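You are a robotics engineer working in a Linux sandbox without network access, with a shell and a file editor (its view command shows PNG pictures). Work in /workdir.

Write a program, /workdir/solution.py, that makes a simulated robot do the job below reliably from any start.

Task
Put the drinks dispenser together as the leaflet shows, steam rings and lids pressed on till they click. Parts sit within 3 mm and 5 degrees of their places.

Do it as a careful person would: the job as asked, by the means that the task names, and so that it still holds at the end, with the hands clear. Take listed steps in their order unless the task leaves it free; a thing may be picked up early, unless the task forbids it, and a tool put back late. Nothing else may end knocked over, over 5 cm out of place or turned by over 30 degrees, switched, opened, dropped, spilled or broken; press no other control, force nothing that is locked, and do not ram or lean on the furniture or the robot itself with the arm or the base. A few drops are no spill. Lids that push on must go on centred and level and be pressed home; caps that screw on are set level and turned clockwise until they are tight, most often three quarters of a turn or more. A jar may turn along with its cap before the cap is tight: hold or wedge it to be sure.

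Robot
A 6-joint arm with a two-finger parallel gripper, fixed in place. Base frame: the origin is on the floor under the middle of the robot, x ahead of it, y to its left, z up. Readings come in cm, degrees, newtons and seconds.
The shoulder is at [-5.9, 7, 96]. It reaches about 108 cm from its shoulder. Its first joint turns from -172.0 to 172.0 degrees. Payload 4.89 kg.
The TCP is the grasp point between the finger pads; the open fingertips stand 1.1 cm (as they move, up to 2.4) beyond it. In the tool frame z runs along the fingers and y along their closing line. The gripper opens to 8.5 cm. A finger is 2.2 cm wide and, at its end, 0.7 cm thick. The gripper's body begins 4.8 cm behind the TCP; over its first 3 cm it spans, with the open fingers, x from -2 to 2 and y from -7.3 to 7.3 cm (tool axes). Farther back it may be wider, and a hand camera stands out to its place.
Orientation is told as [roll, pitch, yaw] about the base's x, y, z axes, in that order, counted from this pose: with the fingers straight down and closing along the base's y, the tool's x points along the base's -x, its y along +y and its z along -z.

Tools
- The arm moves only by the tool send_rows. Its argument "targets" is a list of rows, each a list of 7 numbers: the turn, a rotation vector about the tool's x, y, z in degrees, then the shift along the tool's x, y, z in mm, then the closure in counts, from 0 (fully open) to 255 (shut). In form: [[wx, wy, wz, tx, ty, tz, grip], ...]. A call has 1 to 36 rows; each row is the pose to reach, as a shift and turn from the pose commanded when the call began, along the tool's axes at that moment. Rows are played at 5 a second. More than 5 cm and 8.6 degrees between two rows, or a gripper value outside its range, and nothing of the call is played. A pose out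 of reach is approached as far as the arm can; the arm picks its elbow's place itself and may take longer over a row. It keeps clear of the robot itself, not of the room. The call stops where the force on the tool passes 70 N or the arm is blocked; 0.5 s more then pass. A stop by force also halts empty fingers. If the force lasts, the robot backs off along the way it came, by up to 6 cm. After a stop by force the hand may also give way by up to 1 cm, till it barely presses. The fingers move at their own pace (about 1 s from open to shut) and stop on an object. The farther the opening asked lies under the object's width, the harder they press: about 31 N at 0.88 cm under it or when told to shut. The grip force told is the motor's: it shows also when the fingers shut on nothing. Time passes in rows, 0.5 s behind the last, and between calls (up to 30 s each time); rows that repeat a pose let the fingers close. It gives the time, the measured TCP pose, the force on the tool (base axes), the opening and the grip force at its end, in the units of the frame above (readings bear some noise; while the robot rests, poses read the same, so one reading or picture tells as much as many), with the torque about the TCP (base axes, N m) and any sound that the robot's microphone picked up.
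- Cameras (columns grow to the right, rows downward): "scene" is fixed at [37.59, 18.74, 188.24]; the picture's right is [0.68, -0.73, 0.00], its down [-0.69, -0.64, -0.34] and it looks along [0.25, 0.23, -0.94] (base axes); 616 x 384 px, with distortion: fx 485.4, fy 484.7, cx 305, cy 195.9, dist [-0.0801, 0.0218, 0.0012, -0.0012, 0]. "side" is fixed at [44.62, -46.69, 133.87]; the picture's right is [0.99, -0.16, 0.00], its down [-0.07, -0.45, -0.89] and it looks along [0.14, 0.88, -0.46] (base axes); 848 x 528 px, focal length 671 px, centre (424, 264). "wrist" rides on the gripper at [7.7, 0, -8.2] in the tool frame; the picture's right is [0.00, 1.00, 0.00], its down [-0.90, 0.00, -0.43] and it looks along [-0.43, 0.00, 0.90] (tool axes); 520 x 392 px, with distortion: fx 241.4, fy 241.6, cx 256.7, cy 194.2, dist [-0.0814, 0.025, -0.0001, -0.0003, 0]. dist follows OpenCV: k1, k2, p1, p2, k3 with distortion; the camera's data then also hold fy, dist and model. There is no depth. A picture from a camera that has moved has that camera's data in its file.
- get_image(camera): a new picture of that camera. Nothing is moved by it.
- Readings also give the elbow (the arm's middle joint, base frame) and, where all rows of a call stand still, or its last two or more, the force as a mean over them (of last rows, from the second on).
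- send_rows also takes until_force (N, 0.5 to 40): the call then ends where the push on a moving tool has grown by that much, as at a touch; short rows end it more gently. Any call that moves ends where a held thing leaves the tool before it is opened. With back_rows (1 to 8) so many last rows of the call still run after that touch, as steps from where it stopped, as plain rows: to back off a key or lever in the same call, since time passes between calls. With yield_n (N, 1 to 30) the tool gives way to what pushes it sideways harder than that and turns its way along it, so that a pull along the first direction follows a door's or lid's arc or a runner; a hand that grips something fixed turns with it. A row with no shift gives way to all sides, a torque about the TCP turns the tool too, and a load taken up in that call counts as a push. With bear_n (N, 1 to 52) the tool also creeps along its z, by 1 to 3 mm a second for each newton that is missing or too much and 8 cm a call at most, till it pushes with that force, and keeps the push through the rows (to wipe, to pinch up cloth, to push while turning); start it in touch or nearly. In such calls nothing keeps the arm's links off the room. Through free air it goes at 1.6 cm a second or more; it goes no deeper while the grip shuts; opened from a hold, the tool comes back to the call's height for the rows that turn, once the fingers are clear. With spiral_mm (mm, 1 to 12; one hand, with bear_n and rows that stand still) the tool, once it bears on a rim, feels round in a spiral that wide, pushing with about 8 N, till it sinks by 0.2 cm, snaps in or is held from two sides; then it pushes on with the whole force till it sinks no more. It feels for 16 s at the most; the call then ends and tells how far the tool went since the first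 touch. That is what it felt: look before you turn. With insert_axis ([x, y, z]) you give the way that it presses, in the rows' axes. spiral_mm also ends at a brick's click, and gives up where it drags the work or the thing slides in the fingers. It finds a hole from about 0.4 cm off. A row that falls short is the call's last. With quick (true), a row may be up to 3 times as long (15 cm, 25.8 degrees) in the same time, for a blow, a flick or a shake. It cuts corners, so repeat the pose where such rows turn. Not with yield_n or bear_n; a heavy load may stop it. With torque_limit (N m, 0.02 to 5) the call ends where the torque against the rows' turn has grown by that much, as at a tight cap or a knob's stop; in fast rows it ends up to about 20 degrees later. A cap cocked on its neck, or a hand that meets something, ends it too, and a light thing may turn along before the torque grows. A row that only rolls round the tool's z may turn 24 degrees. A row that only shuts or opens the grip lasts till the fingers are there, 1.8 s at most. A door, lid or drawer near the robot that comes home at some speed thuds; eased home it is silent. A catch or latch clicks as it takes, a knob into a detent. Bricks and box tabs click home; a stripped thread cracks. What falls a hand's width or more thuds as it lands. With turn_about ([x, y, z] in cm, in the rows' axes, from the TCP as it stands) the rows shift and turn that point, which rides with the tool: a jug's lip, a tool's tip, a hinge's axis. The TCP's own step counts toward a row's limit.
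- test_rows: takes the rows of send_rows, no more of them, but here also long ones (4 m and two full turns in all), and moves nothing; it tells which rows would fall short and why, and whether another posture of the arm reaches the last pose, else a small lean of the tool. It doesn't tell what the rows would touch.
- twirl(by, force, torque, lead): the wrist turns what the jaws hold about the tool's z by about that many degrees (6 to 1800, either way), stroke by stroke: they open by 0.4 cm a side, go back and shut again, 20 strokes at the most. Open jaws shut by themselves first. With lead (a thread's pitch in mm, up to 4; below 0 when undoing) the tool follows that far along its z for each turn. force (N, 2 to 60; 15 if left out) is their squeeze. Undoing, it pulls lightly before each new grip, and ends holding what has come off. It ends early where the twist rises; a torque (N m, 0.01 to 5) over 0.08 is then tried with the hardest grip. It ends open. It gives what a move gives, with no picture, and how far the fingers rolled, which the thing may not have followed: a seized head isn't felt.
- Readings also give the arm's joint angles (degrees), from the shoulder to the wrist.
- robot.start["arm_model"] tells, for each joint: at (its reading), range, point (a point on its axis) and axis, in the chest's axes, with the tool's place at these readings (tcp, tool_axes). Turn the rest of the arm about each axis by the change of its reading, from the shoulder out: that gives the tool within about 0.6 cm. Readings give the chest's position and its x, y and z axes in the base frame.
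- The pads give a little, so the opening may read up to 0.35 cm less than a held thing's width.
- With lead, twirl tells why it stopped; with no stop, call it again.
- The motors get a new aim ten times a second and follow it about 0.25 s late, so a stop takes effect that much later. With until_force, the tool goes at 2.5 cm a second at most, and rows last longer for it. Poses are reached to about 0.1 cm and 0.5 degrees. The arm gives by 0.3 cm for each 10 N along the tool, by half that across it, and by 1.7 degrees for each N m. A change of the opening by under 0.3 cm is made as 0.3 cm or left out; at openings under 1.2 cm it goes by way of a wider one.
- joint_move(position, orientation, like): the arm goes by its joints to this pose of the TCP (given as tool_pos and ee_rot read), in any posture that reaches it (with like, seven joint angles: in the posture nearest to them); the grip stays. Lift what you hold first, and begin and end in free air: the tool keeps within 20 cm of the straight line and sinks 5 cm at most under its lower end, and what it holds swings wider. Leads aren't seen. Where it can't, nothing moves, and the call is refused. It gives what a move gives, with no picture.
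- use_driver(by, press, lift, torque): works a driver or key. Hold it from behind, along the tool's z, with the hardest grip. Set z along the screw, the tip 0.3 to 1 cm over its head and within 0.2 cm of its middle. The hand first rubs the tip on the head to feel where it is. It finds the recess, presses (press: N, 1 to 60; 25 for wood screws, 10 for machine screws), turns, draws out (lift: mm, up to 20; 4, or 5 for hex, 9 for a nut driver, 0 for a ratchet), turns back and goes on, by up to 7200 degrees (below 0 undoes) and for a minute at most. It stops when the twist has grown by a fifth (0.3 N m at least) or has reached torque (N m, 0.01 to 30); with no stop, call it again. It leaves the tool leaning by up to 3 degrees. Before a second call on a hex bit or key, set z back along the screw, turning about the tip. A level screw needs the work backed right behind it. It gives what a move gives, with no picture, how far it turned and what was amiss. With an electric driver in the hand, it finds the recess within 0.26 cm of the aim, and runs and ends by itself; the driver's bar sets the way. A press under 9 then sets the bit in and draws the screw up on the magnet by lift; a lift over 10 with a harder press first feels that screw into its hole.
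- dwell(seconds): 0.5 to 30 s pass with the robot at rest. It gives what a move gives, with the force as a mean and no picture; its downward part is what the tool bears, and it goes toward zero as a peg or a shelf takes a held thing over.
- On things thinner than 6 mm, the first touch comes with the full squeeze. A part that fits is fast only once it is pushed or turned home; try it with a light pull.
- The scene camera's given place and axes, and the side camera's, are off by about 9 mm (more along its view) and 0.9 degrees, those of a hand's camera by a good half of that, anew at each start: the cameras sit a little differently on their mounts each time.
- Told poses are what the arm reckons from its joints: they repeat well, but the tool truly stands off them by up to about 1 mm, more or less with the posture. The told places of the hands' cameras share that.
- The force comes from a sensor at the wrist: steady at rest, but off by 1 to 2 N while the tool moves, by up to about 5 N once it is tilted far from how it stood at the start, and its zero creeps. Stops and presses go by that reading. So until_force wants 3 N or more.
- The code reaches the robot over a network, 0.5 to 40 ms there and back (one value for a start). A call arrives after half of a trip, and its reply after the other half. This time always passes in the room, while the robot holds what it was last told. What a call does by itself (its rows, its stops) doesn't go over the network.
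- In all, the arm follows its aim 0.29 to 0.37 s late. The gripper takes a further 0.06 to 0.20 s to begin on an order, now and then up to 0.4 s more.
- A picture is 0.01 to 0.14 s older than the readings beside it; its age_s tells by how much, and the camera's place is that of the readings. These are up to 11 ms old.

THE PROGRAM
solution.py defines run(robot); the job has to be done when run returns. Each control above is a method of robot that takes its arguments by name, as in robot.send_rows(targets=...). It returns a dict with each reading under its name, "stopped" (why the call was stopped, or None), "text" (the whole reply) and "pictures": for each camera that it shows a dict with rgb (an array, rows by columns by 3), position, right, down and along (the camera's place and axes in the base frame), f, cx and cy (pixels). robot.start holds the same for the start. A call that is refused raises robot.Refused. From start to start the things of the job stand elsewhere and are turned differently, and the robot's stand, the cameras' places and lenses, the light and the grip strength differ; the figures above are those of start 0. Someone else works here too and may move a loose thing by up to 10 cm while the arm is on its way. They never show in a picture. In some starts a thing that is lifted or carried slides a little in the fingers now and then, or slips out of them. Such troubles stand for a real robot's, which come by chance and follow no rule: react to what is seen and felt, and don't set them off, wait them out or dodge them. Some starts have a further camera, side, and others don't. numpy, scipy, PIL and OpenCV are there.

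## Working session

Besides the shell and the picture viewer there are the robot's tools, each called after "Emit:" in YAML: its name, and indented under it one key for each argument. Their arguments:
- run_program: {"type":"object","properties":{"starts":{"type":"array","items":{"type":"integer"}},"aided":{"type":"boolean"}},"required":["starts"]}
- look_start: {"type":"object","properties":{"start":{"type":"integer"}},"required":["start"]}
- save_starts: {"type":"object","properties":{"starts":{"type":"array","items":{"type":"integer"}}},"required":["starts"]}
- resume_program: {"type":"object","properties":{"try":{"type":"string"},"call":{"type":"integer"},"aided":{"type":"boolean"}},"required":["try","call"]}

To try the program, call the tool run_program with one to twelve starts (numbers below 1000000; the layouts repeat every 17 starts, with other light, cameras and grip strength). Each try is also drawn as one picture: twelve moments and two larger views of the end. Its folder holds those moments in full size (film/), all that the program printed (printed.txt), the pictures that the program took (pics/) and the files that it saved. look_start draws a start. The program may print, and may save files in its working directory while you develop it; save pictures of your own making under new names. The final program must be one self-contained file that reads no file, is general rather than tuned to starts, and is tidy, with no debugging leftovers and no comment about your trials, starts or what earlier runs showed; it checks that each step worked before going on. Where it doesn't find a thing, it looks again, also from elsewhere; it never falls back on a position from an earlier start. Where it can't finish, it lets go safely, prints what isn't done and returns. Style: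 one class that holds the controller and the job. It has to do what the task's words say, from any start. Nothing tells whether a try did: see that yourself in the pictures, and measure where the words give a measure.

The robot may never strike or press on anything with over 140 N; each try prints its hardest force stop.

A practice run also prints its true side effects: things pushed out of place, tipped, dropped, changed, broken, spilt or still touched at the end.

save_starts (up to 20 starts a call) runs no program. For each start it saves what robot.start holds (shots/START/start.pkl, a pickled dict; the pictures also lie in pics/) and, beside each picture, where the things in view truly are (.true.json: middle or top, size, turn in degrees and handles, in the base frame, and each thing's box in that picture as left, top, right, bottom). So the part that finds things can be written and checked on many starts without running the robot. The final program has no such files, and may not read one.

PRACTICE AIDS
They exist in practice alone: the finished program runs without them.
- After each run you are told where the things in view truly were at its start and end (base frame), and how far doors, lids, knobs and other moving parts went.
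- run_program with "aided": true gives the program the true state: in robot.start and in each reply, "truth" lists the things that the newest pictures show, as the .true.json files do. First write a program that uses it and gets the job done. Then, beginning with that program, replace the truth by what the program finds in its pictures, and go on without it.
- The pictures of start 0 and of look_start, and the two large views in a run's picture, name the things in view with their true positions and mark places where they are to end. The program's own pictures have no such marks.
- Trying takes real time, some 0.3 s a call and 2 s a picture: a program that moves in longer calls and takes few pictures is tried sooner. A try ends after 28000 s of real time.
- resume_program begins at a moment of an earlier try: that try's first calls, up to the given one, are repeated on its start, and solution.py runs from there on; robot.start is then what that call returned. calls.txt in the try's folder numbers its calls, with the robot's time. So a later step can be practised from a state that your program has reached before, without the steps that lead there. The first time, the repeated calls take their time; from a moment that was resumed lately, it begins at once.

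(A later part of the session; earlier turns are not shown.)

Emit:
run_program:
  starts: [46,49,34,35,37,38,39,40,41,43,50]
  aided: true

```text
start 46: the program ran to its end; ended at 939 s after 485 calls; force stops 0; side effects: none; picture: runs/027_start46/film.png
truly, at the start (base frame, cm): drinks dispenser body middle [56.0, 46.2, 81.9], turned -46.0 degrees; drip pan middle [80.5, 28.8, 75.7], turned -44.0 degrees; drip grid middle [72.5, 21.8, 75.5], turned -44.0 degrees; red nozzle middle [69.1, 34.2, 76.6], turned -44.0 degrees; mixing funnel middle [61.3, 23.1, 76.7], turned -44.0 degrees; orange canister middle [44.5, 65.6, 78.3], turned -44.0 degrees; powder stirrer middle [17.6, 77.4, 76.8], turned 130.0 degrees; red nozzle middle [74.3, 11.8, 76.6], turned 8.0 degrees; mixing funnel middle [89.8, 15.8, 75.7], turned 9.0 degrees; cocoa canister middle [38.1, 72.0, 78.3], turned -44.0 degrees; powder stirrer middle [30.2, 64.0, 77.8], turned -44.0 degrees; red nozzle middle [88.0, 12.5, 75.2], turned 19.0 degrees; mixing funnel middle [74.8, 0.8, 75.7], turned 137.0 degrees; tea canister middle [31.6, 78.3, 78.3], turned -44.0 degrees; powder stirrer middle [36.6, 57.7, 77.8], turned -44.0 degrees; steam ring middle [56.6, 18.2, 75.7], turned -44.0 degrees
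truly, at the end (base frame, cm): drinks dispenser body middle [56.0, 46.2, 81.9], turned -46.0 degrees; drip pan middle [50.9, 41.2, 75.9], turned -46.0 degrees; drip grid middle [52.5, 42.7, 76.5], turned -46.0 degrees; red nozzle middle [47.1, 48.7, 85.1], turned -26.0 degrees; mixing funnel middle [47.1, 48.7, 87.4], turned -20.0 degrees; orange canister middle [51.3, 52.5, 92.3], turned -46.0 degrees; powder stirrer middle [64.2, 43.2, 92.2], turned 43.0 degrees; red nozzle middle [52.7, 43.0, 85.1], turned 33.0 degrees; mixing funnel middle [52.6, 43.1, 87.4], turned 63.0 degrees; cocoa canister middle [56.7, 46.9, 92.3], turned -46.0 degrees; powder stirrer middle [58.8, 48.8, 92.2], turned -47.0 degrees; red nozzle middle [58.1, 37.4, 85.1], turned 88.0 degrees; mixing funnel middle [58.1, 37.3, 87.4], turned 171.0 degrees; tea canister middle [62.2, 41.2, 92.3], turned -46.0 degrees; powder stirrer middle [53.3, 54.4, 92.2], turned -47.0 degrees; steam ring middle [47.1, 48.7, 89.2], turned -9.0 degrees
The dispenser is assembled.
t939 real1194 cpu76 rss247

start 49: the program ran to its end; ended at 1246 s after 607 calls; force stops 0; side effects: none; picture: runs/027_start49/film.png
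truly, at the start (base frame, cm): drinks dispenser body middle [69.6, 61.1, 81.9], turned 153.0 degrees; drip pan middle [92.5, 40.9, 75.7], turned -45.0 degrees; drip grid middle [84.3, 34.1, 75.5], turned -45.0 degrees; red nozzle middle [81.2, 46.5, 76.6], turned -45.0 degrees; mixing funnel middle [73.1, 35.6, 76.7], turned -45.0 degrees; orange canister middle [55.2, 75.7, 78.3], turned -45.0 degrees; powder stirrer middle [30.5, 87.3, 76.8], turned -12.0 degrees; red nozzle middle [84.9, 42.8, 76.6], turned -45.0 degrees; mixing funnel middle [79.5, 29.3, 76.7], turned -45.0 degrees; cocoa canister middle [48.8, 82.0, 78.3], turned -45.0 degrees; powder stirrer middle [40.9, 74.1, 77.8], turned -45.0 degrees; red nozzle middle [100.5, 28.1, 75.6], turned 141.0 degrees; mixing funnel middle [94.7, 21.8, 75.7], turned 87.0 degrees; tea canister middle [42.4, 88.4, 78.3], turned -45.0 degrees; powder stirrer middle [36.8, 59.3, 77.8], turned -121.0 degrees; steam ring middle [68.3, 30.8, 75.7], turned -45.0 degrees
truly, at the end (base frame, cm): drinks dispenser body middle [63.4, 55.0, 81.9], turned -118.0 degrees; drip pan middle [57.1, 58.3, 75.9], turned -118.0 degrees; drip grid middle [59.0, 57.2, 76.5], turned 62.0 degrees; red nozzle middle [63.1, 64.0, 85.1], turned -27.0 degrees; mixing funnel middle [63.1, 63.9, 87.4], turned 49.0 degrees; orange canister middle [68.0, 61.5, 92.3], turned -117.0 degrees; powder stirrer middle [63.3, 46.3, 92.2], turned -27.0 degrees; red nozzle middle [59.5, 57.2, 85.1], turned -35.0 degrees; mixing funnel middle [59.5, 57.2, 87.4], turned 5.0 degrees; cocoa canister middle [64.4, 54.5, 92.3], turned -118.0 degrees; powder stirrer middle [70.5, 60.2, 92.2], turned -29.0 degrees; red nozzle middle [55.9, 50.2, 85.1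], turned 152.0 degrees; mixing funnel middle [55.9, 50.1, 87.4], turned 92.0 degrees; tea canister middle [60.8, 47.6, 92.3], turned -117.0 degrees; powder stirrer middle [66.9, 53.2, 92.2], turned -119.0 degrees; steam ring middle [63.1, 63.9, 89.2], turned -25.0 degrees
The dispenser is assembled.
t1246 real1488 cpu94 rss246 0:the part didn't go in; 17:the part isn't where it was

start 34: the program ran to its end; ended at 928 s after 491 calls; force stops 0; side effects: none; picture: runs/027_start34/film.png
truly, at the start (base frame, cm): drinks dispenser body middle [66.8, 50.3, 81.9], turned -38.0 degrees; drip pan middle [92.5, 33.8, 75.7], turned -45.0 degrees; drip grid middle [84.3, 27.0, 75.5], turned -45.0 degrees; red nozzle middle [81.2, 39.5, 76.6], turned -45.0 degrees; mixing funnel middle [73.1, 28.6, 76.7], turned -45.0 degrees; orange canister middle [55.2, 68.6, 78.3], turned -45.0 degrees; powder stirrer middle [31.9, 80.8, 76.8], turned -39.0 degrees; red nozzle middle [84.9, 35.8, 76.6], turned -45.0 degrees; mixing funnel middle [79.5, 22.2, 76.7], turned -45.0 degrees; cocoa canister middle [48.8, 75.0, 78.3], turned -45.0 degrees; powder stirrer middle [40.9, 67.0, 77.8], turned -45.0 degrees; red nozzle middle [86.9, 7.4, 75.6], turned 99.0 degrees; mixing funnel middle [90.6, 11.6, 76.3], turned -129.0 degrees; tea canister middle [42.4, 81.3, 78.3], turned -45.0 degrees; powder stirrer middle [48.9, 48.3, 76.0], turned -132.0 degrees; steam ring middle [68.3, 23.8, 75.7], turned -45.0 degrees
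truly, at the end (base frame, cm): drinks dispenser body middle [66.8, 50.3, 81.9], turned -38.0 degrees; drip pan middle [62.4, 44.7, 75.9], turned -38.0 degrees; drip grid middle [63.7, 46.5, 76.5], turned -38.0 degrees; red nozzle middle [57.8, 51.5, 85.1], turned -31.0 degrees; mixing funnel middle [57.8, 51.5, 87.4], turned -42.0 degrees; orange canister middle [61.3, 56.0, 92.3], turned -38.0 degrees; powder stirrer middle [75.4, 48.7, 92.2], turned -126.0 degrees; red nozzle middle [64.0, 46.8, 85.1], turned -33.0 degrees; mixing funnel middle [64.0, 46.7, 87.4], turned -28.0 degrees; cocoa canister middle [67.5, 51.2, 92.3], turned -38.0 degrees; powder stirrer middle [69.2, 53.4, 92.2], turned -36.0 degrees; red nozzle middle [70.2, 41.9, 85.1], turned 126.0 degrees; mixing funnel middle [70.1, 41.8, 87.4], turned -89.0 degrees; tea canister middle [73.6, 46.5, 92.3], turned -38.0 degrees; powder stirrer middle [62.9, 58.3, 92.2], turned -37.0 degrees; steam ring middle [57.8, 51.5, 89.2], turned -20.0 degrees
The dispenser is assembled.
t928 real1175 cpu78 rss247

start 35: the program ran to its end; ended at 973 s after 499 calls; force stops 0; side effects: none; picture: runs/027_start35/film.png
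truly, at the start (base frame, cm): drinks dispenser body middle [60.2, 57.6, 81.9], turned -43.0 degrees; drip pan middle [85.4, 40.9, 75.7], turned -45.0 degrees; drip grid middle [77.2, 34.1, 75.5], turned -45.0 degrees; red nozzle middle [74.1, 46.5, 76.6], turned -45.0 degrees; mixing funnel middle [66.0, 35.6, 76.7], turned -45.0 degrees; orange canister middle [48.1, 75.7, 78.3], turned -45.0 degrees; powder stirrer middle [28.9, 79.6, 77.8], turned 57.0 degrees; red nozzle middle [94.1, 25.3, 75.2], turned 54.0 degrees; mixing funnel middle [72.4, 29.3, 76.7], turned -45.0 degrees; cocoa canister middle [41.7, 82.0, 78.3], turned -45.0 degrees; powder stirrer middle [33.8, 74.1, 77.8], turned -45.0 degrees; red nozzle middle [95.7, 31.5, 75.6], turned 90.0 degrees; mixing funnel middle [84.3, 17.8, 75.7], turned -18.0 degrees; tea canister middle [35.4, 88.4, 78.3], turned -45.0 degrees; powder stirrer middle [42.9, 66.2, 77.8], turned -111.0 degrees; steam ring middle [61.2, 30.8, 75.7], turned -45.0 degrees
truly, at the end (base frame, cm): drinks dispenser body middle [60.2, 57.6, 81.9], turned -43.0 degrees; drip pan middle [55.3, 52.2, 75.9], turned -43.0 degrees; drip grid middle [56.8, 53.9, 76.5], turned 137.0 degrees; red nozzle middle [51.4, 59.7, 85.1], turned -28.0 degrees; mixing funnel middle [51.4, 59.8, 87.4], turned -58.0 degrees; orange canister middle [55.3, 63.7, 92.3], turned -43.0 degrees; powder stirrer middle [68.5, 55.1, 92.2], turned 47.0 degrees; red nozzle middle [62.8, 48.9, 85.1], turned 47.0 degrees; mixing funnel middle [57.0, 54.3, 87.4], turned -22.0 degrees; cocoa canister middle [60.9, 58.4, 92.3], turned -43.0 degrees; powder stirrer middle [62.9, 60.5, 92.2], turned -35.0 degrees; red nozzle middle [57.0, 54.3, 85.1], turned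 116.0 degrees; mixing funnel middle [62.8, 48.9, 87.4], turned 5.0 degrees; tea canister middle [66.6, 53.1, 92.3], turned -43.0 degrees; powder stirrer middle [57.2, 65.7, 92.2], turned -134.0 degrees; steam ring middle [51.4, 59.8, 89.2], turned -15.0 degrees
The dispenser is assembled.
t973 real1257 cpu82 rss244

start 37: the program ran to its end; ended at 1049 s after 531 calls; force stops 0; side effects: none; picture: runs/027_start37/film.png
truly, at the start (base frame, cm): drinks dispenser body middle [56.3, 42.5, 81.9], turned -131.0 degrees; drip pan middle [81.9, 30.3, 75.7], turned -45.0 degrees; drip grid middle [73.7, 23.5, 75.5], turned -45.0 degrees; red nozzle middle [70.7, 38.6, 76.6], turned -36.0 degrees; mixing funnel middle [62.5, 25.0, 76.7], turned -45.0 degrees; orange canister middle [50.4, 65.5, 78.3], turned 80.0 degrees; powder stirrer middle [27.1, 78.1, 77.8], turned -141.0 degrees; red nozzle middle [74.2, 32.2, 76.6], turned -45.0 degrees; mixing funnel middle [89.4, 16.6, 76.2], turned 121.0 degrees; cocoa canister middle [37.9, 70.2, 78.3], turned -48.0 degrees; powder stirrer middle [29.5, 62.7, 77.8], turned -48.0 degrees; red nozzle middle [84.0, 22.5, 76.6], turned -45.0 degrees; mixing funnel middle [80.9, 6.8, 75.7], turned -83.0 degrees; tea canister middle [38.6, 85.4, 77.3], turned -135.0 degrees; powder stirrer middle [41.0, 56.2, 77.8], turned 121.0 degrees; steam ring middle [57.7, 20.2, 75.7], turned -45.0 degrees
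truly, at the end (base frame, cm): drinks dispenser body middle [56.4, 45.5, 81.9], turned -116.0 degrees; drip pan middle [49.9, 48.5, 75.9], turned -116.0 degrees; drip grid middle [51.9, 47.6, 76.5], turned 64.0 degrees; red nozzle middle [55.7, 54.4, 85.1], turned -25.0 degrees; mixing funnel middle [55.6, 54.4, 87.4], turned 34.0 degrees; orange canister middle [60.8, 52.1, 92.3], turned -116.0 degrees; powder stirrer middle [59.8, 43.8, 92.2], turned 154.0 degrees; red nozzle middle [52.4, 47.5, 85.1], turned -27.0 degrees; mixing funnel middle [52.3, 47.6, 87.4], turned 150.0 degrees; cocoa canister middle [57.3, 44.9, 92.3], turned -116.0 degrees; powder stirrer middle [63.4, 50.8, 92.2], turned -115.0 degrees; red nozzle middle [49.0, 40.4, 85.1], turned -14.0 degrees; mixing funnel middle [48.9, 40.4, 87.4], turned -56.0 degrees; tea canister middle [54.1, 38.0, 92.3], turned -116.0 degrees; powder stirrer middle [56.6, 36.8, 92.2], turned 64.0 degrees; steam ring middle [55.6, 54.4, 89.2], turned -8.0 degrees
The dispenser is assembled.
t1049 real1297 cpu78 rss245

start 38: the program ran to its end; ended at 1434 s after 688 calls; force stops 0; side effects: none; picture: runs/027_start38/film.png
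truly, at the start (base frame, cm): drinks dispenser body middle [61.7, 53.6, 81.9], turned -133.0 degrees; drip pan middle [92.5, 40.9, 75.7], turned -45.0 degrees; drip grid middle [84.3, 34.1, 75.5], turned -45.0 degrees; red nozzle middle [72.2, 47.3, 75.2], turned -133.0 degrees; mixing funnel middle [73.1, 35.6, 76.7], turned -45.0 degrees; orange canister middle [55.2, 75.0, 78.3], turned -45.0 degrees; powder stirrer middle [24.8, 85.6, 75.3], turned -119.0 degrees; red nozzle middle [104.8, 30.2, 75.2], turned -99.0 degrees; mixing funnel middle [79.5, 29.3, 76.7], turned -45.0 degrees; cocoa canister middle [48.8, 81.3, 78.3], turned -45.0 degrees; powder stirrer middle [38.5, 72.1, 77.8], turned -139.0 degrees; red nozzle middle [97.6, 24.2, 75.6], turned 90.0 degrees; mixing funnel middle [85.8, 22.9, 76.7], turned -45.0 degrees; tea canister middle [45.2, 93.7, 78.3], turned -150.0 degrees; powder stirrer middle [47.3, 67.1, 77.8], turned -45.0 degrees; steam ring middle [68.3, 30.8, 75.7], turned -45.0 degrees
truly, at the end (base frame, cm): drinks dispenser body middle [64.7, 53.7, 81.9], turned -117.0 degrees; drip pan middle [58.2, 56.9, 75.9], turned -117.0 degrees; drip grid middle [60.2, 55.9, 76.5], turned 63.0 degrees; mixing funnel middle [64.2, 62.8, 87.4], turned -137.0 degrees; orange canister middle [69.1, 60.1, 92.3], turned -117.0 degrees; powder stirrer middle [64.6, 44.9, 92.2], turned -28.0 degrees; red nozzle middle [57.2, 48.9, 85.1], turned -12.0 degrees; mixing funnel middle [60.7, 55.7, 87.4], turned -38.0 degrees; cocoa canister middle [65.6, 53.1, 92.3], turned -117.0 degrees; powder stirrer middle [68.0, 51.9, 92.2], turned 152.0 degrees; red nozzle middle [60.6, 55.7, 85.1], turned 108.0 degrees; mixing funnel middle [57.1,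 48.8, 87.4], turned -11.0 degrees; tea canister middle [62.1, 46.2, 92.3], turned -117.0 degrees; powder stirrer middle [71.6, 58.8, 92.2], turned -28.0 degrees; steam ring middle [64.2, 62.8, 89.2], turned -16.0 degrees; orange canister lid middle [71.6, 58.8, 96.3], turned 62.0 degrees
The dispenser is assembled.
t1434 real1779 cpu128 rss245 6:no hold on the part

start 39: the program ran to its end; ended at 1108 s after 581 calls; force stops 0; side effects: none; picture: runs/027_start39/film.png
truly, at the start (base frame, cm): drinks dispenser body middle [57.2, 41.6, 81.9], turned 139.0 degrees; drip pan middle [81.9, 23.2, 75.7], turned -45.0 degrees; drip grid middle [73.7, 16.4, 75.5], turned -45.0 degrees; red nozzle middle [70.6, 28.8, 76.6], turned -45.0 degrees; mixing funnel middle [62.5, 18.0, 76.7], turned -45.0 degrees; orange canister middle [45.0, 58.1, 78.3], turned -45.0 degrees; powder stirrer middle [24.8, 74.6, 76.8], turned -149.0 degrees; red nozzle middle [83.4, 3.9, 75.6], turned -60.0 degrees; mixing funnel middle [68.9, 11.6, 76.7], turned -45.0 degrees; cocoa canister middle [38.7, 64.5, 78.3], turned -45.0 degrees; powder stirrer middle [30.7, 56.6, 77.8], turned -45.0 degrees; red nozzle middle [89.9, 6.5, 75.2], turned 23.0 degrees; mixing funnel middle [75.2, 5.2, 76.7], turned -45.0 degrees; tea canister middle [32.3, 70.9, 78.3], turned -45.0 degrees; powder stirrer middle [37.1, 50.2, 77.8], turned -45.0 degrees; steam ring middle [75.0, -6.1, 74.7], turned 70.0 degrees
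truly, at the end (base frame, cm): drinks dispenser body middle [54.5, 39.0, 81.9], turned 140.0 degrees; drip pan middle [59.2, 44.4, 75.9], turned 139.0 degrees; drip grid middle [57.7, 42.7, 76.5], turned 139.0 degrees; mixing funnel middle [63.4, 37.2, 87.4], turned -18.0 degrees; orange canister middle [59.7, 33.1, 92.3], turned 140.0 degrees; powder stirrer middle [46.1, 41.1, 92.2], turned 139.0 degrees; red nozzle middle [57.4, 42.5, 85.1], turned -23.0 degrees; mixing funnel middle [57.4, 42.5, 87.4], turned -22.0 degrees; cocoa canister middle [53.9, 38.2, 92.3], turned 140.0 degrees; powder stirrer middle [52.1, 36.1, 92.2], turned -40.0 degrees; red nozzle middle [51.5, 47.5, 85.1], turned -25.0 degrees; mixing funnel middle [51.6, 47.5, 87.4], turned -2.0 degrees; tea canister middle [47.9, 43.2, 92.3], turned 139.0 degrees; powder stirrer middle [57.8, 31.0, 92.2], turned -29.0 degrees; steam ring middle [51.6, 47.5, 89.2], turned 118.0 degrees; orange canister lid middle [57.8, 31.0, 96.3], turned -40.0 degrees
The dispenser is assembled.
t1108 real1353 cpu83 rss246 8:the part slipped out; 17:the part slipped out

start 40: the program ran to its end; ended at 1129 s after 563 calls; force stops 0; side effects: none; picture: runs/027_start40/film.png
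truly, at the start (base frame, cm): drinks dispenser body middle [60.4, 48.6, 81.9], turned -152.0 degrees; drip pan middle [85.4, 33.8, 75.7], turned -45.0 degrees; drip grid middle [77.2, 27.0, 75.5], turned -45.0 degrees; red nozzle middle [74.1, 39.5, 76.6], turned -45.0 degrees; mixing funnel middle [66.0, 28.6, 76.7], turned -45.0 degrees; orange canister middle [48.1, 68.6, 78.3], turned -45.0 degrees; powder stirrer middle [21.9, 81.5, 76.8], turned 48.0 degrees; red nozzle middle [89.6, 16.3, 75.6], turned 38.0 degrees; mixing funnel middle [72.4, 22.2, 76.7], turned -45.0 degrees; cocoa canister middle [41.7, 75.0, 78.3], turned -45.0 degrees; powder stirrer middle [33.8, 67.0, 77.8], turned -45.0 degrees; red nozzle middle [95.5, 17.6, 75.6], turned -42.0 degrees; mixing funnel middle [78.8, 15.8, 76.7], turned -45.0 degrees; tea canister middle [35.4, 81.3, 78.3], turned -45.0 degrees; powder stirrer middle [42.6, 52.1, 76.8], turned 137.0 degrees; steam ring middle [61.1, 21.9, 75.7], turned 50.0 degrees
truly, at the end (base frame, cm): drinks dispenser body middle [57.1, 49.4, 81.9], turned -160.0 degrees; drip pan middle [54.6, 56.1, 75.9], turned -160.0 degrees; drip grid middle [55.4, 54.0, 76.5], turned 20.0 degrees; red nozzle middle [62.9, 56.3, 85.1], turned -25.0 degrees; mixing funnel middle [62.9, 56.3, 87.4], turned -20.0 degrees; orange canister middle [64.7, 51.1, 92.3], turned -160.0 degrees; powder stirrer middle [58.5, 45.7, 92.2], turned 20.0 degrees; red nozzle middle [55.6, 53.6, 85.1], turned 64.0 degrees; mixing funnel middle [55.7, 53.6, 87.4], turned -15.0 degrees; cocoa canister middle [57.5, 48.3, 92.3], turned -160.0 degrees; powder stirrer middle [65.6, 48.5, 92.2], turned -70.0 degrees; red nozzle middle [48.3, 51.0, 85.1],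 turned 94.0 degrees; mixing funnel middle [48.4, 51.1, 87.4], turned 1.0 degrees; tea canister middle [50.2, 45.8, 92.3], turned -160.0 degrees; powder stirrer middle [51.1, 43.1, 92.2], turned 110.0 degrees; steam ring middle [62.9, 56.3, 89.2], turned 79.0 degrees
The dispenser is assembled.
t1129 real1375 cpu90 rss245

start 41: the program ran to its end; ended at 1077 s after 542 calls; force stops 0; side effects: none; picture: runs/027_start41/film.png
truly, at the start (base frame, cm): drinks dispenser body middle [58.5, 57.1, 81.9], turned -45.0 degrees; drip pan middle [85.4, 40.9, 75.7], turned -45.0 degrees; drip grid middle [77.2, 34.1, 75.5], turned -45.0 degrees; red nozzle middle [66.8, 45.8, 75.5], turned 150.0 degrees; mixing funnel middle [66.0, 35.6, 76.7], turned -45.0 degrees; orange canister middle [52.5, 76.9, 78.3], turned 130.0 degrees; powder stirrer middle [21.4, 88.1, 76.8], turned -114.0 degrees; red nozzle middle [88.7, 24.5, 75.6], turned 113.0 degrees; mixing funnel middle [72.4, 29.3, 76.7], turned -45.0 degrees; cocoa canister middle [41.7, 82.0, 78.3], turned -45.0 degrees; powder stirrer middle [33.8, 74.1, 77.8], turned -45.0 degrees; red nozzle middle [87.5, 33.1, 76.6], turned -45.0 degrees; mixing funnel middle [78.8, 22.9, 76.7], turned -45.0 degrees; tea canister middle [37.4, 90.6, 78.3], turned -36.0 degrees; powder stirrer middle [39.6, 55.2, 76.8], turned 44.0 degrees; steam ring middle [61.2, 30.8, 75.7], turned -45.0 degrees
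truly, at the end (base frame, cm): drinks dispenser body middle [58.5, 57.1, 81.9], turned -45.0 degrees; drip pan middle [53.5, 51.9, 75.9], turned -45.0 degrees; drip grid middle [55.1, 53.6, 76.5], turned -45.0 degrees; red nozzle middle [49.8, 59.5, 85.1], turned 91.0 degrees; mixing funnel middle [49.9, 59.5, 87.4], turned -22.0 degrees; orange canister middle [53.8, 63.3, 92.3], turned -45.0 degrees; powder stirrer middle [66.7, 54.4, 92.2], turned 137.0 degrees; red nozzle middle [60.9, 48.3, 85.1], turned 139.0 degrees; mixing funnel middle [55.3, 53.9, 87.4], turned -24.0 degrees; cocoa canister middle [59.3, 57.9, 92.3], turned -45.0 degrees; powder stirrer middle [61.3, 59.9, 92.2], turned -45.0 degrees; red nozzle middle [55.3, 53.9, 85.1], turned -29.0 degrees; mixing funnel middle [60.8, 48.2, 87.4], turned -11.0 degrees; tea canister middle [64.8, 52.4, 92.3], turned -45.0 degrees; powder stirrer middle [55.7, 65.3, 92.2], turned -45.0 degrees; steam ring middle [49.9, 59.5, 89.2], turned -26.0 degrees
The dispenser is assembled.
t1077 real1387 cpu84 rss246 13:the part slipped out

start 43: the program ran to its end; ended at 1192 s after 608 calls; force stops 0; side effects: none; picture: runs/027_start43/film.png
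truly, at the start (base frame, cm): drinks dispenser body middle [58.2, 50.1, 81.9], turned -125.0 degrees; drip pan middle [87.9, 37.7, 75.7], turned -40.0 degrees; drip grid middle [80.4, 30.2, 75.5], turned -40.0 degrees; red nozzle middle [69.9, 43.2, 75.2], turned -51.0 degrees; mixing funnel middle [93.7, 21.2, 75.7], turned 67.0 degrees; orange canister middle [53.1, 75.5, 78.3], turned 135.0 degrees; powder stirrer middle [26.5, 82.9, 77.3], turned 158.0 degrees; red nozzle middle [80.1, 39.0, 76.6], turned -40.0 degrees; mixing funnel middle [76.1, 25.0, 76.7], turned -40.0 degrees; cocoa canister middle [45.3, 78.5, 78.3], turned -45.0 degrees; powder stirrer middle [37.3, 70.6, 77.8], turned -45.0 degrees; red nozzle middle [87.4, 14.8, 75.6], turned 171.0 degrees; mixing funnel middle [83.0, 19.2, 76.7], turned -40.0 degrees; tea canister middle [42.4, 90.9, 78.3], turned -144.0 degrees; powder stirrer middle [44.8, 64.5, 77.8], turned -14.0 degrees; steam ring middle [64.8, 25.5, 75.7], turned -40.0 degrees
truly, at the end (base frame, cm): drinks dispenser body middle [58.7, 53.9, 81.9], turned -116.0 degrees; drip pan middle [52.3, 57.0, 75.9], turned -116.0 degrees; drip grid middle [54.3, 56.0, 76.5], turned -116.0 degrees; red nozzle middle [58.0, 63.0, 85.1], turned 93.0 degrees; mixing funnel middle [51.0, 48.9, 87.4], turned 86.0 degrees; orange canister middle [63.1, 60.3, 92.3], turned -116.0 degrees; powder stirrer middle [58.8, 45.1, 92.2], turned -118.0 degrees; red nozzle middle [54.7, 55.7, 85.1], turned -29.0 degrees; mixing funnel middle [58.0, 63.0, 87.4], turned 24.0 degrees; cocoa canister middle [59.7, 53.3, 92.3], turned -116.0 degrees; powder stirrer middle [65.7, 59.1, 92.2], turned -25.0 degrees; red nozzle middle [51.1, 48.8, 85.1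], turned -154.0 degrees; mixing funnel middle [54.7, 55.7, 87.4], turned -4.0 degrees; tea canister middle [56.3, 46.3, 92.3], turned -116.0 degrees; powder stirrer middle [62.3, 52.1, 92.2], turned -37.0 degrees; steam ring middle [58.0, 63.0, 89.2], turned -7.0 degrees
The dispenser is assembled.
t1192 real1401 cpu95 rss245 2:something has come in the way

start 50: the program ran to its end; ended at 1247 s after 657 calls; force stops 0; side effects: none; picture: runs/027_start50/film.png
truly, at the start (base frame, cm): drinks dispenser body middle [65.6, 43.0, 81.9], turned -45.0 degrees; drip pan middle [92.5, 26.7, 75.7], turned -45.0 degrees; drip grid middle [84.3, 19.9, 75.5], turned -45.0 degrees; red nozzle middle [81.3, 39.1, 75.2], turned -140.0 degrees; mixing funnel middle [73.1, 21.5, 76.7], turned -45.0 degrees; orange canister middle [55.2, 61.5, 78.3], turned -45.0 degrees; powder stirrer middle [32.7, 67.0, 77.8], turned -148.0 degrees; red nozzle middle [96.0, 8.6, 75.6], turned 66.0 degrees; mixing funnel middle [79.5, 15.1, 76.7], turned -45.0 degrees; cocoa canister middle [48.8, 67.9, 78.3], turned -45.0 degrees; powder stirrer middle [40.9, 60.0, 77.8], turned -45.0 degrees; red nozzle middle [103.4, 16.8, 75.6], turned 46.0 degrees; mixing funnel middle [85.8, 8.8, 76.7], turned -45.0 degrees; tea canister middle [42.4, 74.2, 78.3], turned -45.0 degrees; powder stirrer middle [44.6, 47.0, 77.8], turned -111.0 degrees; steam ring middle [68.3, 16.7, 75.7], turned -45.0 degrees
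truly, at the end (base frame, cm): drinks dispenser body middle [65.6, 43.0, 81.9], turned -45.0 degrees; drip pan middle [60.6, 37.9, 75.9], turned -45.0 degrees; drip grid middle [62.2, 39.5, 76.5], turned 135.0 degrees; red nozzle middle [68.0, 34.3, 85.1], turned 61.0 degrees; mixing funnel middle [57.0, 45.3, 87.4], turned -17.0 degrees; orange canister middle [60.9, 49.4, 92.3], turned -45.0 degrees; powder stirrer middle [73.8, 40.3, 92.2], turned 136.0 degrees; red nozzle middle [57.0, 45.4, 85.1], turned 105.0 degrees; mixing funnel middle [62.6, 39.8, 87.4], turned -15.0 degrees; cocoa canister middle [66.4, 43.7, 92.3], turned -45.0 degrees; powder stirrer middle [68.3, 45.7, 92.2], turned -44.0 degrees; red nozzle middle [62.6, 39.8, 85.1], turned 71.0 degrees; mixing funnel middle [68.0, 34.3, 87.4], turned -27.0 degrees; tea canister middle [71.9, 38.3, 92.3], turned -45.0 degrees; powder stirrer middle [62.9, 51.3, 92.2], turned -136.0 degrees; steam ring middle [57.0, 45.3, 89.2], turned -19.0 degrees
The dispenser is assembled.
t1247 real1517 cpu112 rss334 2:part not found
```

```bash
cd /workdir; for r in 46 49 34 35 37 38 39 40 41 43 50; do echo "== $r"; awk '/== step 2 /{exit} {print}' runs/027_start$r/log.txt | grep -E "lead_in|home\?|feel short|PROUD|!!|until_force" | cut -c1-120; done
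```

```text
== 46
 122.6 c57    > {'until_force': 5} stopped in row 16: touch [-1.4 -1.4  0.3]
 126.5 c57  feel short 0.30 [0.2  0.21 0.04]
 127.3 c58  lead_in True tool-way [0.06 0.12 0.02]
 130.7 c61  home? True [ 0.04  0.02 -0.   -0.15  0.07  0.28]
 210.1 c100  lead_in True tool-way [ 0.01  0.08 -0.04]
 234.7 c110    > {'until_force': 5} stopped in row 15: touch [-1.8 -0.3  0.7]
 238.1 c110  PROUD -0.0 lean12
 238.1 c110  feel short 0.41 [ 0.04 -0.05 -0.41]
 241.3 c113  home? True [   0.17    0.06   -0.05    0.16    0.09 -179.92]
== 49
 198.0 c86    > {'until_force': 5} stopped in row 13: touch [3.3 0.3 1.3]
 201.3 c86  feel short 1.59 [ 1.43 -0.64 -0.27]
 201.3 c86  lead_in False tool-way [ 0.08 -2.57  1.62]
 206.0 c91    > {'until_force': 5} stopped in row 15: touch [ 2.5 -0.6  1.5]
 209.6 c91  feel short 1.08 [ 0.93 -0.48 -0.26]
 209.6 c91  lead_in False tool-way [-0.01 -2.04  1.61]
 214.8 c96    > {'until_force': 5} stopped in row 15: touch [1.8 0.4 0.9]
 218.9 c96  feel short 0.23 [ 0.15 -0.09 -0.16]
 218.9 c97    > {'until_force': 5} stopped in row 4: touch [-0.3  0.   2.7]
 220.2 c97  feel short 1.52 [ 0.14 -0.09 -1.51]
 221.1 c99    > {'until_force': 5} stopped in row 5: touch [-0.8  1.9  2.5]
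 222.6 c99  feel short 1.59 [-0.01 -0.03 -1.59]
 223.5 c101    > {'until_force': 5} stopped in row 10: touch [ 0.3 -0.6  2.9]
 226.1 c101  feel short 1.03 [ 0.01  0.03 -1.03]
 227.0 c103    > {'until_force': 5} stopped in row 5: touch [3.1 0.3 1.4]
 228.5 c103  feel short 1.38 [-0.16 -0.11 -1.37]
 229.4 c105    > {'until_force': 5} stopped in row 6: touch [ 1.8 -1.2  2.3]
 231.2 c105  feel short 1.36 [ 0.18  0.29 -1.32]
 232.1 c106  lead_in False tool-way [-0.5  -0.87  1.39]
 236.5 c108  feel short 0.25 [-0.2  -0.15 -0.01]
 236.5 c108 !! the part didn't go in
 277.3 c125  feel short 0.22 [ 0.07 -0.14  0.15]
 345.7 c154    > {'until_force': 5} stopped in row 16: touch [ 1.7  0.2 -0.4]
 349.4 c154  feel short 0.46 [ 0.4  -0.22 -0.04]
 350.3 c155  lead_in True tool-way [ 0.02 -0.03  0.  ]
 353.9 c158  home? True [ 0.03  0.05 -0.04 -0.02  0.12  0.  ]
 444.0 c198  lead_in True tool-way [ 0.02  0.04 -0.04]
 473.1 c209    > {'until_force': 5} stopped in row 14: touch [ 1.1 -0.8  0.6]
 476.4 c209  PROUD 0.06 lean12
 476.4 c209  feel short 0.47 [ 0.04 -0.03 -0.47]
 494.4 c219  home? True [ 0.08  0.14 -0.11 -0.04 -0.21 -0.22]
== 34
 115.5 c56    > {'until_force': 5} stopped in row 15: touch [ 0.3 -1.8 -1.2]
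 119.2 c56  feel short 0.27 [0.18 0.21 0.01]
 120.1 c57  lead_in True tool-way [-0.03  0.11 -0.02]
 123.7 c60  home? True [-0.03  0.   -0.01 -0.09  0.09  0.1 ]
 197.0 c97  lead_in True tool-way [-0.01  0.03  0.02]
 221.8 c107    > {'until_force': 5} stopped in row 14: touch [ 0.4 -2.   0.4]
 225.4 c107  PROUD 0.01 lean12
 225.4 c107  feel short 0.41 [-0.01  0.08 -0.4 ]
 228.7 c110  home? True [   0.08    0.04    0.01    0.4    -0.33 -179.6 ]
== 35
 119.3 c57    > {'until_force': 5} stopped in row 16: touch [ 0.2 -0.3 -0.2]
 123.0 c57  feel short 0.29 [ 0.14  0.25 -0.03]
 123.8 c58  lead_in True tool-way [0.05 0.12 0.04]
 127.1 c61  home? True [ 0.07 -0.04 -0.01 -0.18  0.12 -0.15]
 201.8 c98    > {'until_force': 5} stopped in row 7: touch [-3.5  2.9  4.3]
 204.1 c98  feel short 0.18 [-0.06  0.02 -0.17]
 204.1 c98  lead_in True tool-way [0.06 0.03 0.07]
 227.3 c108    > {'until_force': 5} stopped in row 14: touch [0.7 0.  1.1]
 230.7 c108  PROUD 0.0 lean12
 230.7 c108  feel short 0.40 [ 0.02 -0.01 -0.4 ]
 233.7 c111  home? True [ 0.09 -0.03 -0.03  0.19  0.06 -0.08]
== 37
 153.6 c73    > {'until_force': 5} stopped in row 7: touch [-0.1 -0.2  1.2]
 155.9 c73  feel short 0.18 [-0.01  0.01 -0.18]
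 192.3 c90    > {'until_force': 5} stopped in row 16: touch [-0.9  0.  -0.2]
 196.2 c90  feel short 0.30 [ 0.28 -0.11 -0.02]
 197.0 c91  lead_in True tool-way [-0.03  0.12  0.1 ]
 200.2 c94  home? True [ 0.03  0.1  -0.04 -1.04  0.16 -0.43]
 238.4 c112    > {'until_force': 5} stopped in row 7: touch [-0.5 -0.8  0.1]
 240.6 c112  feel short 0.19 [-0.03 -0.03 -0.18]
 281.4 c134    > {'until_force': 5} stopped in row 7: touch [ 0.3 -4.2 -0.7]
 283.7 c134  feel short 0.21 [ 0.01 -0.03 -0.21]
 283.7 c134  lead_in True tool-way [-0.02 -0.02  0.11]
 311.2 c145    > {'until_force': 5} stopped in row 13: touch [-0.3 -0.9  1.6]
 314.4 c145  PROUD 0.07 lean12
 314.4 c145  feel short 0.48 [-0.01 -0.04 -0.47]
 332.1 c155  home? True [  0.     0.01  -0.07   0.87   0.51 178.99]
== 38
 202.0 c88    > {'until_force': 5} stopped in row 8: touch [-0.5 -0.1  1.2]
 204.2 c88  feel short 0.83 [ 0.01  0.05 -0.82]
 205.1 c90    > {'until_force': 5} stopped in row 7: touch [-0.5 -0.2  0.8]
 207.1 c90  feel short 1.09 [ 0.02 -0.02 -1.09]
 208.0 c92    > {'until_force': 5} stopped in row 10: touch [-0.1 -0.5  1.7]
 210.5 c92  feel short 0.81 [-0.07 -0.1  -0.8 ]
 211.4 c94    > {'until_force': 5} stopped in row 11: touch [-0.1 -0.9  1.5]
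 214.1 c94  feel short 0.85 [ 0.07  0.11 -0.84]
 215.0 c96    > {'until_force': 5} stopped in row 13: touch [-0.2 -1.2  0.6]
 218.2 c96  feel short 0.77 [-0.01 -0.08 -0.76]
 219.1 c97  lead_in False tool-way [-0.28 -1.03  1.26]
 232.5 c105    > {'until_force': 5} stopped in row 17: touch [-1.5  0.4 -0.2]
 236.8 c105  feel short 0.32 [ 0.3  -0.11  0.01]
 237.7 c106  lead_in True tool-way [-0.01  0.03 -0.01]
 241.1 c109  home? True [ 0.02  0.11 -0.01 -0.84  0.04  0.2 ]
 280.1 c127    > {'until_force': 5} stopped in row 7: touch [ 0.4 -0.2  0.9]
 282.6 c127  feel short 0.22 [-0.   -0.06 -0.21]
 327.2 c149  lead_in True tool-way [0.06 0.02 0.  ]
 355.4 c159    > {'until_force': 5} stopped in row 14: touch [-0.5 -0.7  1.8]
 358.7 c159  PROUD 0.08 lean12
 358.7 c159  feel short 0.50 [-0.02 -0.01 -0.49]
 377.0 c169  home? True [  0.01  -0.    -0.09   0.43   0.4  179.63]
== 39
 156.1 c74    > {'until_force': 5} stopped in row 16: touch [-0.1 -0.8 -0.9]
 159.9 c74  feel short 0.35 [-0.24 -0.25 -0.01]
 160.7 c75  lead_in True tool-way [-0.06  0.06 -0.02]
 163.8 c78  home? True [-0.06 -0.04 -0.02 -0.15 -0.04  0.42]
 197.5 c96    > {'until_force': 5} stopped in row 7: touch [ 0.1 -0.3  0.4]
 245.9 c117  feel short 0.16 [ 0.04 -0.05 -0.15]
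 245.9 c117  lead_in True tool-way [ 0.06 -0.01  0.05]
 269.6 c127    > {'until_force': 5} stopped in row 14: touch [0.3 0.1 0.8]
 272.9 c127  PROUD 0.08 lean12
 272.9 c127  feel short 0.49 [-0.05 -0.02 -0.49]
 289.5 c137  home? True [ -0.06   0.11  -0.1    0.27  -0.06 179.94]
== 40
 181.1 c85  feel short 0.17 [ 0.03 -0.06 -0.16]
 218.8 c101    > {'until_force': 5} stopped in row 16: touch [ 0.1  1.3 -1.6]
 222.5 c101  feel short 0.31 [ 0.14 -0.26 -0.1 ]
 223.4 c102  lead_in True tool-way [ 0.01  0.03 -0.02]
 226.7 c105  home? True [ 0.03  0.09  0.01  0.94 -0.04 -0.11]
 303.7 c144  feel short 0.15 [-0.01  0.02 -0.15]
 303.7 c144  lead_in True tool-way [0.   0.03 0.05]
 326.8 c154    > {'until_force': 5} stopped in row 14: touch [-0.3  0.5  1. ]
 330.1 c154  PROUD 0.02 lean12
 330.1 c154  feel short 0.45 [-0.05 -0.08 -0.44]
 347.8 c164  home? True [ 0.04  0.1  -0.06 -0.56 -0.08  0.11]
== 41
 116.1 c57    > {'until_force': 5} stopped in row 16: touch [-0.2 -0.8  1.1]
 119.8 c57  feel short 0.26 [ 0.19  0.18 -0.02]
 120.8 c58  lead_in True tool-way [-0.06  0.12  0.03]
 124.0 c61  home? True [-0.01 -0.06 -0.01 -0.29  0.08  0.08]
 197.9 c99  lead_in True tool-way [-0.01  0.01 -0.01]
 221.6 c109    > {'until_force': 5} stopped in row 15: touch [0.8 0.  2.9]
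 225.2 c109  PROUD 0.04 lean12
 225.2 c109  feel short 0.44 [ 0.04 -0.05 -0.44]
 228.6 c112  home? True [   0.03    0.04   -0.06   -0.12   -0.27 -179.51]
== 43
 172.3 c82  feel short 0.16 [ 0.01 -0.02 -0.15]
 236.7 c114    > {'until_force': 5} stopped in row 15: touch [-0.6  0.1 -1.1]
 240.5 c114  feel short 0.32 [ 0.29 -0.13  0.  ]
 241.3 c115  lead_in True tool-way [ 0.03  0.05 -0.01]
 244.5 c118  home? True [-0.02  0.05  0.01  1.07  0.05  0.31]
 285.0 c137    > {'until_force': 5} stopped in row 7: touch [0.3 0.6 0.8]
 287.6 c137  feel short 0.19 [-0.03 -0.09 -0.16]
 330.9 c159  lead_in True tool-way [-0.05 -0.05  0.01]
 359.5 c170    > {'until_force': 5} stopped in row 14: touch [0.5 0.6 0.4]
 362.9 c170  PROUD -0.01 lean12
 362.9 c170  feel short 0.42 [-0.03 -0.1  -0.41]
 380.5 c180  home? True [ -0.     0.16  -0.15   0.03   0.2  179.59]
== 50
 188.5 c104    > {'until_force': 5} stopped in row 16: touch [-1.7 -0.5 -0.1]
 192.2 c104  feel short 0.31 [ 0.24  0.2  -0.02]
 193.1 c105  lead_in True tool-way [0.03 0.09 0.02]
 196.7 c108  home? True [ 0.04 -0.05 -0.02 -0.05  0.01 -0.09]
 273.4 c145    > {'until_force': 5} stopped in row 7: touch [0.7 1.8 1.2]
 275.7 c145  lead_in True tool-way [0.06 0.02 0.03]
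 300.5 c155    > {'until_force': 5} stopped in row 14: touch [-0.9  0.1  1.2]
 303.8 c155  PROUD 0.01 lean12
 303.8 c155  feel short 0.41 [-0.    0.07 -0.4 ]
 306.9 c158  home? True [ 0.13  0.07 -0.04 -0.16  0.48  0.33]
```

View /workdir/runs/027_start49/film.png

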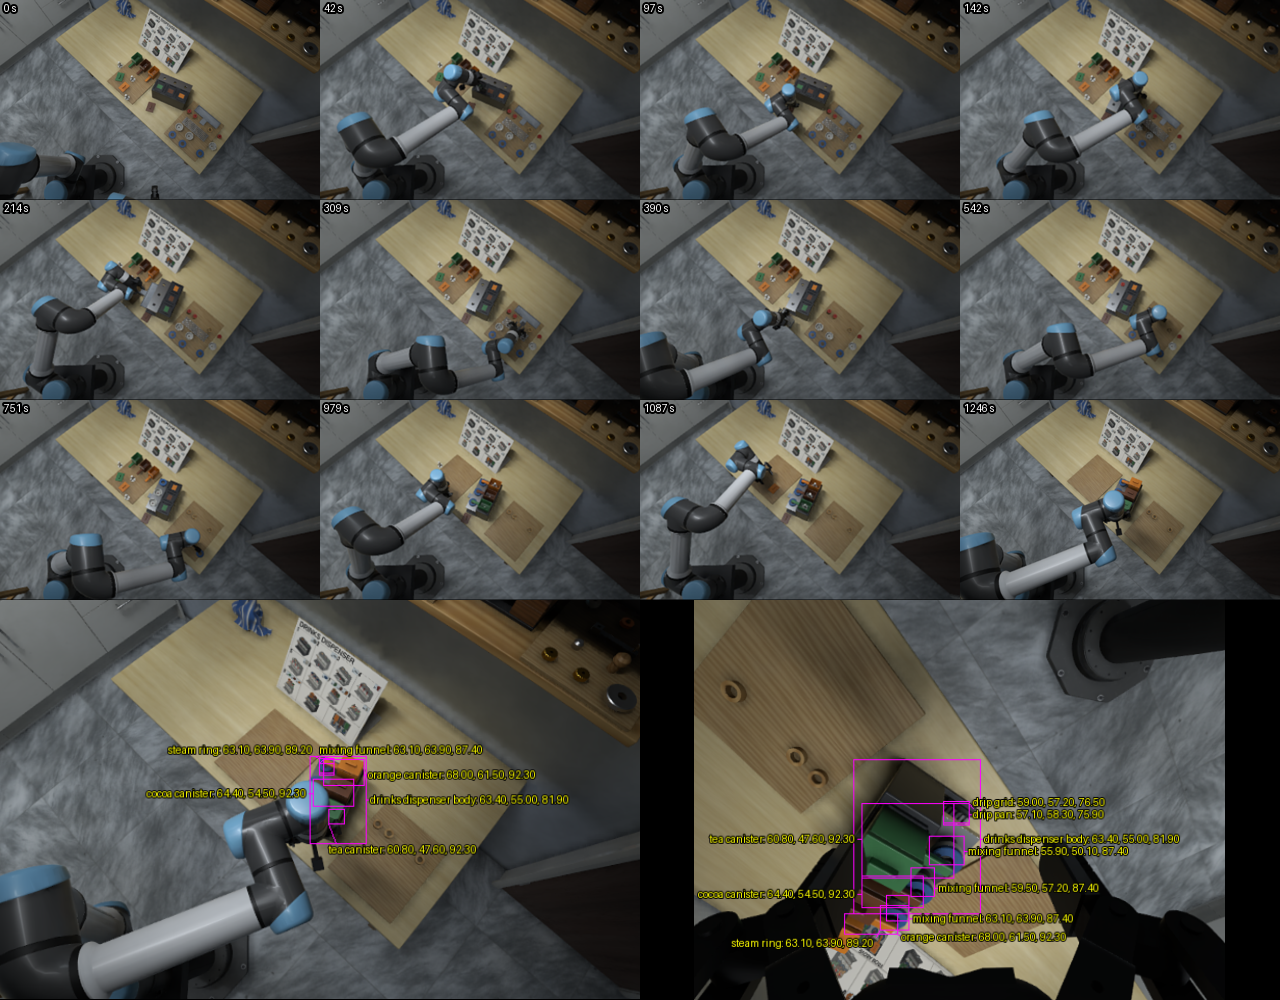

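```bash
cd /workdir; awk '/== step 1 /{exit} {print}' runs/027_start49/log.txt | grep -v "   >" | sed -n '2,60p' | cut -c1-200; echo; awk '/== step 1 /{exit} {print}' runs/027_start38/log.txt | grep -E "hold|grasp| body|width" | cut -c1-200
```

```text
  52.1 c38 grasp lid brown final=False cost0.6 w1.0 lean0 phi0 st59
  90.7 c41  refit lid v1 m0.66 e4.5 g0.66 flat [-0.01  0.04  0.  ]  #1
  97.3 c44  width 1.01
 109.7 c51  body 2 [ 0.02  0.06 -0.01  0.  ] m0.65 e17.3
 109.7 c51 look_over 0 0
 109.7 c51 grasp body grey final=0 cost0.0 w6.36 lean10 phi10 st73
 118.1 c55  body 1 [ 0.02 -0.05 -0.01  0.01] m0.52 e8.0
 124.7 c58  width 6.33
 152.2 c69  body 2 [0.54 1.03 0.02 0.12] m0.41 e6.9
 152.2 c69 body in reach False
 152.2 c69 body in reach True
 152.2 c69 body in reach True
 152.2 c69 == step 0 drip pan real280
 159.6 c73  refit pan v2 m0.64 e10.6 g0.64 flat [0.   0.02 0.  ] true[-0.03 -0.05 -0.03] 
 159.6 c73  located pan m0.64 [92.53 40.95 75.73] tilt0 true[-0.03 -0.05 -0.03]
 159.6 c73 grasp pan grey final=True cost6.5 w3.5 lean45 phi45 st67
 168.8 c76  steady 0.18/0.18 -> 0.08/0.27
 168.8 c77  refit pan v1 m0.76 e9.4 g0.76 flat [-0.01 -0.05 -0.  ] true[-0.01  0.   -0.03] #2
 168.8 c77  neighbour funnel [0. 0. 0.] m0.00 true[-0.03 -0.02 -0.03]
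 176.1 c80  width 3.6
 198.0 c84  steady 0.23/0.83 -> 0.19/0.42
 198.0 c85  body 1 [-0.84  0.38  0.   -0.48] m0.19 e-0.8
 198.0 c85  hold pan m0.70 w3.6 [0.02 0.   0.02] [-0.   -0.07 -0.04] true[ 0.03 -0.03 -0.05] was[ 0.05 -0.04 -0.04] body[-0.61  0.24  0.67] #3
 198.0 c85  seat [0. 0. 0.]
 201.3 c86  feel short 1.59 [ 1.43 -0.64 -0.27]
 201.3 c86  lead_in False tool-way [ 0.08 -2.57  1.62]
 206.0 c90  body 1 [ 0.03 -0.03 -0.    0.01] m0.12 e-1.7
 206.0 c90  hold pan m0.71 w3.6 [-0.01 -0.    0.  ] [ 0.07 -0.02 -0.08] true[0.01 0.   0.06] was[0.01 0.01 0.05] body[-0.61  0.14  0.67] #4
 206.0 c90  seat [0. 0. 0.]
 209.6 c91  feel short 1.08 [ 0.93 -0.48 -0.26]
 209.6 c91  lead_in False tool-way [-0.01 -2.04  1.61]
 214.8 c95  body 1 [-0.94  0.49  0.   -0.27] m0.17 e-1.1
 214.8 c95  hold pan m0.70 w3.6 [ 0.02 -0.01  0.  ] [0.05 0.   0.04] true[-0.01 -0.05  0.04] was[ 0.01 -0.05  0.05] body[-0.61  0.14  0.67] #5
 214.8 c95  seat [0. 0. 0.]
 218.9 c96  feel short 0.23 [ 0.15 -0.09 -0.16]
 220.2 c97  feel short 1.52 [ 0.14 -0.09 -1.51]
 222.6 c99  feel short 1.59 [-0.01 -0.03 -1.59]
 226.1 c101  feel short 1.03 [ 0.01  0.03 -1.03]
 228.5 c103  feel short 1.38 [-0.16 -0.11 -1.37]
 231.2 c105  feel short 1.36 [ 0.18  0.29 -1.32]
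 232.1 c106  lead_in False tool-way [-0.5  -0.87  1.39]
 236.5 c108  feel short 0.25 [-0.2  -0.15 -0.01]
 236.5 c108 !! the part didn't go in
 251.6 c113  body 2 [-0.31 -1.12  0.01 -0.62] m0.19 e-2.6
 264.7 c123  body 7 [-0.29 -0.08  0.01 -0.18] m0.11 e-11.6
 264.7 c123  body 7 [-0.29 -0.08  0.01 -0.18] m0.11 e-11.6
 277.3 c125  feel short 0.22 [ 0.07 -0.14  0.15]
 292.1 c133  body 2 [-0.3  -1.14 -0.01 -0.51] m0.76 e21.9
 292.1 c133 look_over 0 0
 292.1 c133 == step 0 drip pan real460
 299.4 c137  refit pan v2 m0.62 e15.1 g0.62 flat [ 0.02 -0.01  0.09] true[-0.05 -0.12 -0.03] 
 299.4 c137  located pan m0.62 [92.45 41.02 75.73] tilt0 true[-0.05 -0.12 -0.03]
 299.4 c137 grasp pan grey final=True cost6.5 w3.5 lean45 phi45 st67
 310.0 c142  refit pan v1 m0.77 e9.7 g0.77 flat [ 0.   -0.03 -0.  ] true[-0.05 -0.09 -0.03] #6
 316.7 c145  width 3.6
 338.1 c150  body 1 [ 0.01  0.02  0.   -0.03] m0.25 e-0.0
 338.1 c150  hold pan m0.68 w3.6 [-0.09  0.02  0.02] [-0.08 -0.19 -0.17] true[ 0.1  -0.08  0.02] was[ 0.05 -0.08 -0.06] body[-0.03 -0.04  0.  ] #7
 338.1 c150  seat [0. 0. 0.]
 343.0 c152  steady 0.03/0.26 -> 0.10/0.22

  55.3 c38 stock True [ 0.05  0.26 -0.03  0.16 -0.62 -0.11] body:0.69 leaflet:0.88t60 board:0.00 board:0.00 holder:0.70 holder:0.80 holder:0.78 canister:0.68 canister:0.65 canister:0.62 lid:0.48 lid:0
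  97.5 c43 grasp nozzle red final=False cost4.7 w2.8 lean29 phi105 st76
 115.5 c48  width 2.72
 124.6 c51  body 1 [0. 0. 0. 0.] m0.00 e-0.0
 124.6 c51  hold nozzle m0.52 w2.72 [-0.03  0.   -0.  ] [0.   0.02 0.  ] true[ 0.   -0.01  0.02] was[-0.02  0.01  0.04] body[-0.03 -0.03  0.05] #4
 133.0 c55 grasp body grey final=0 cost0.0 w6.36 lean0 phi0 st69
 142.5 c59  body 1 [-0.02 -0.01 -0.02  0.05] m0.70 e13.2
 148.0 c61  width 6.32
 167.7 c71  body 2 [-0.03 -0.06 -0.02 -0.08] m0.76 e23.1
 167.7 c71 body in reach False
 167.7 c71 body in reach True
 167.7 c71 body in reach True
 175.8 c75 grasp pan grey final=True cost2.9 w3.5 lean10 phi10 st77
 187.2 c81  width 3.6
 196.8 c85  body 1 [-1.58 -2.13 -0.    0.07] m0.18 e-0.3
 196.8 c85  hold pan m0.49 w3.6 [-0.03 -0.    0.01] [-0.    0.09  0.02] true[-0.05 -0.06  0.06] was[-0.03 -0.07  0.06] body[0.03 0.03 0.07] #6
 224.6 c101  body 1 [-1.62 -2.03 -0.   -0.33] m0.20 e-0.2
 224.6 c101  hold pan m0.53 w3.6 [-0.02 -0.    0.  ] [-0.03 -0.04  0.09] true[-0.09 -0.04  0.03] was[-0.07 -0.05  0.03] body[0.03 0.03 0.07] #7
 241.1 c109  body 1 [-0.03  0.06  0.01 -0.02] m0.30 e0.7
```

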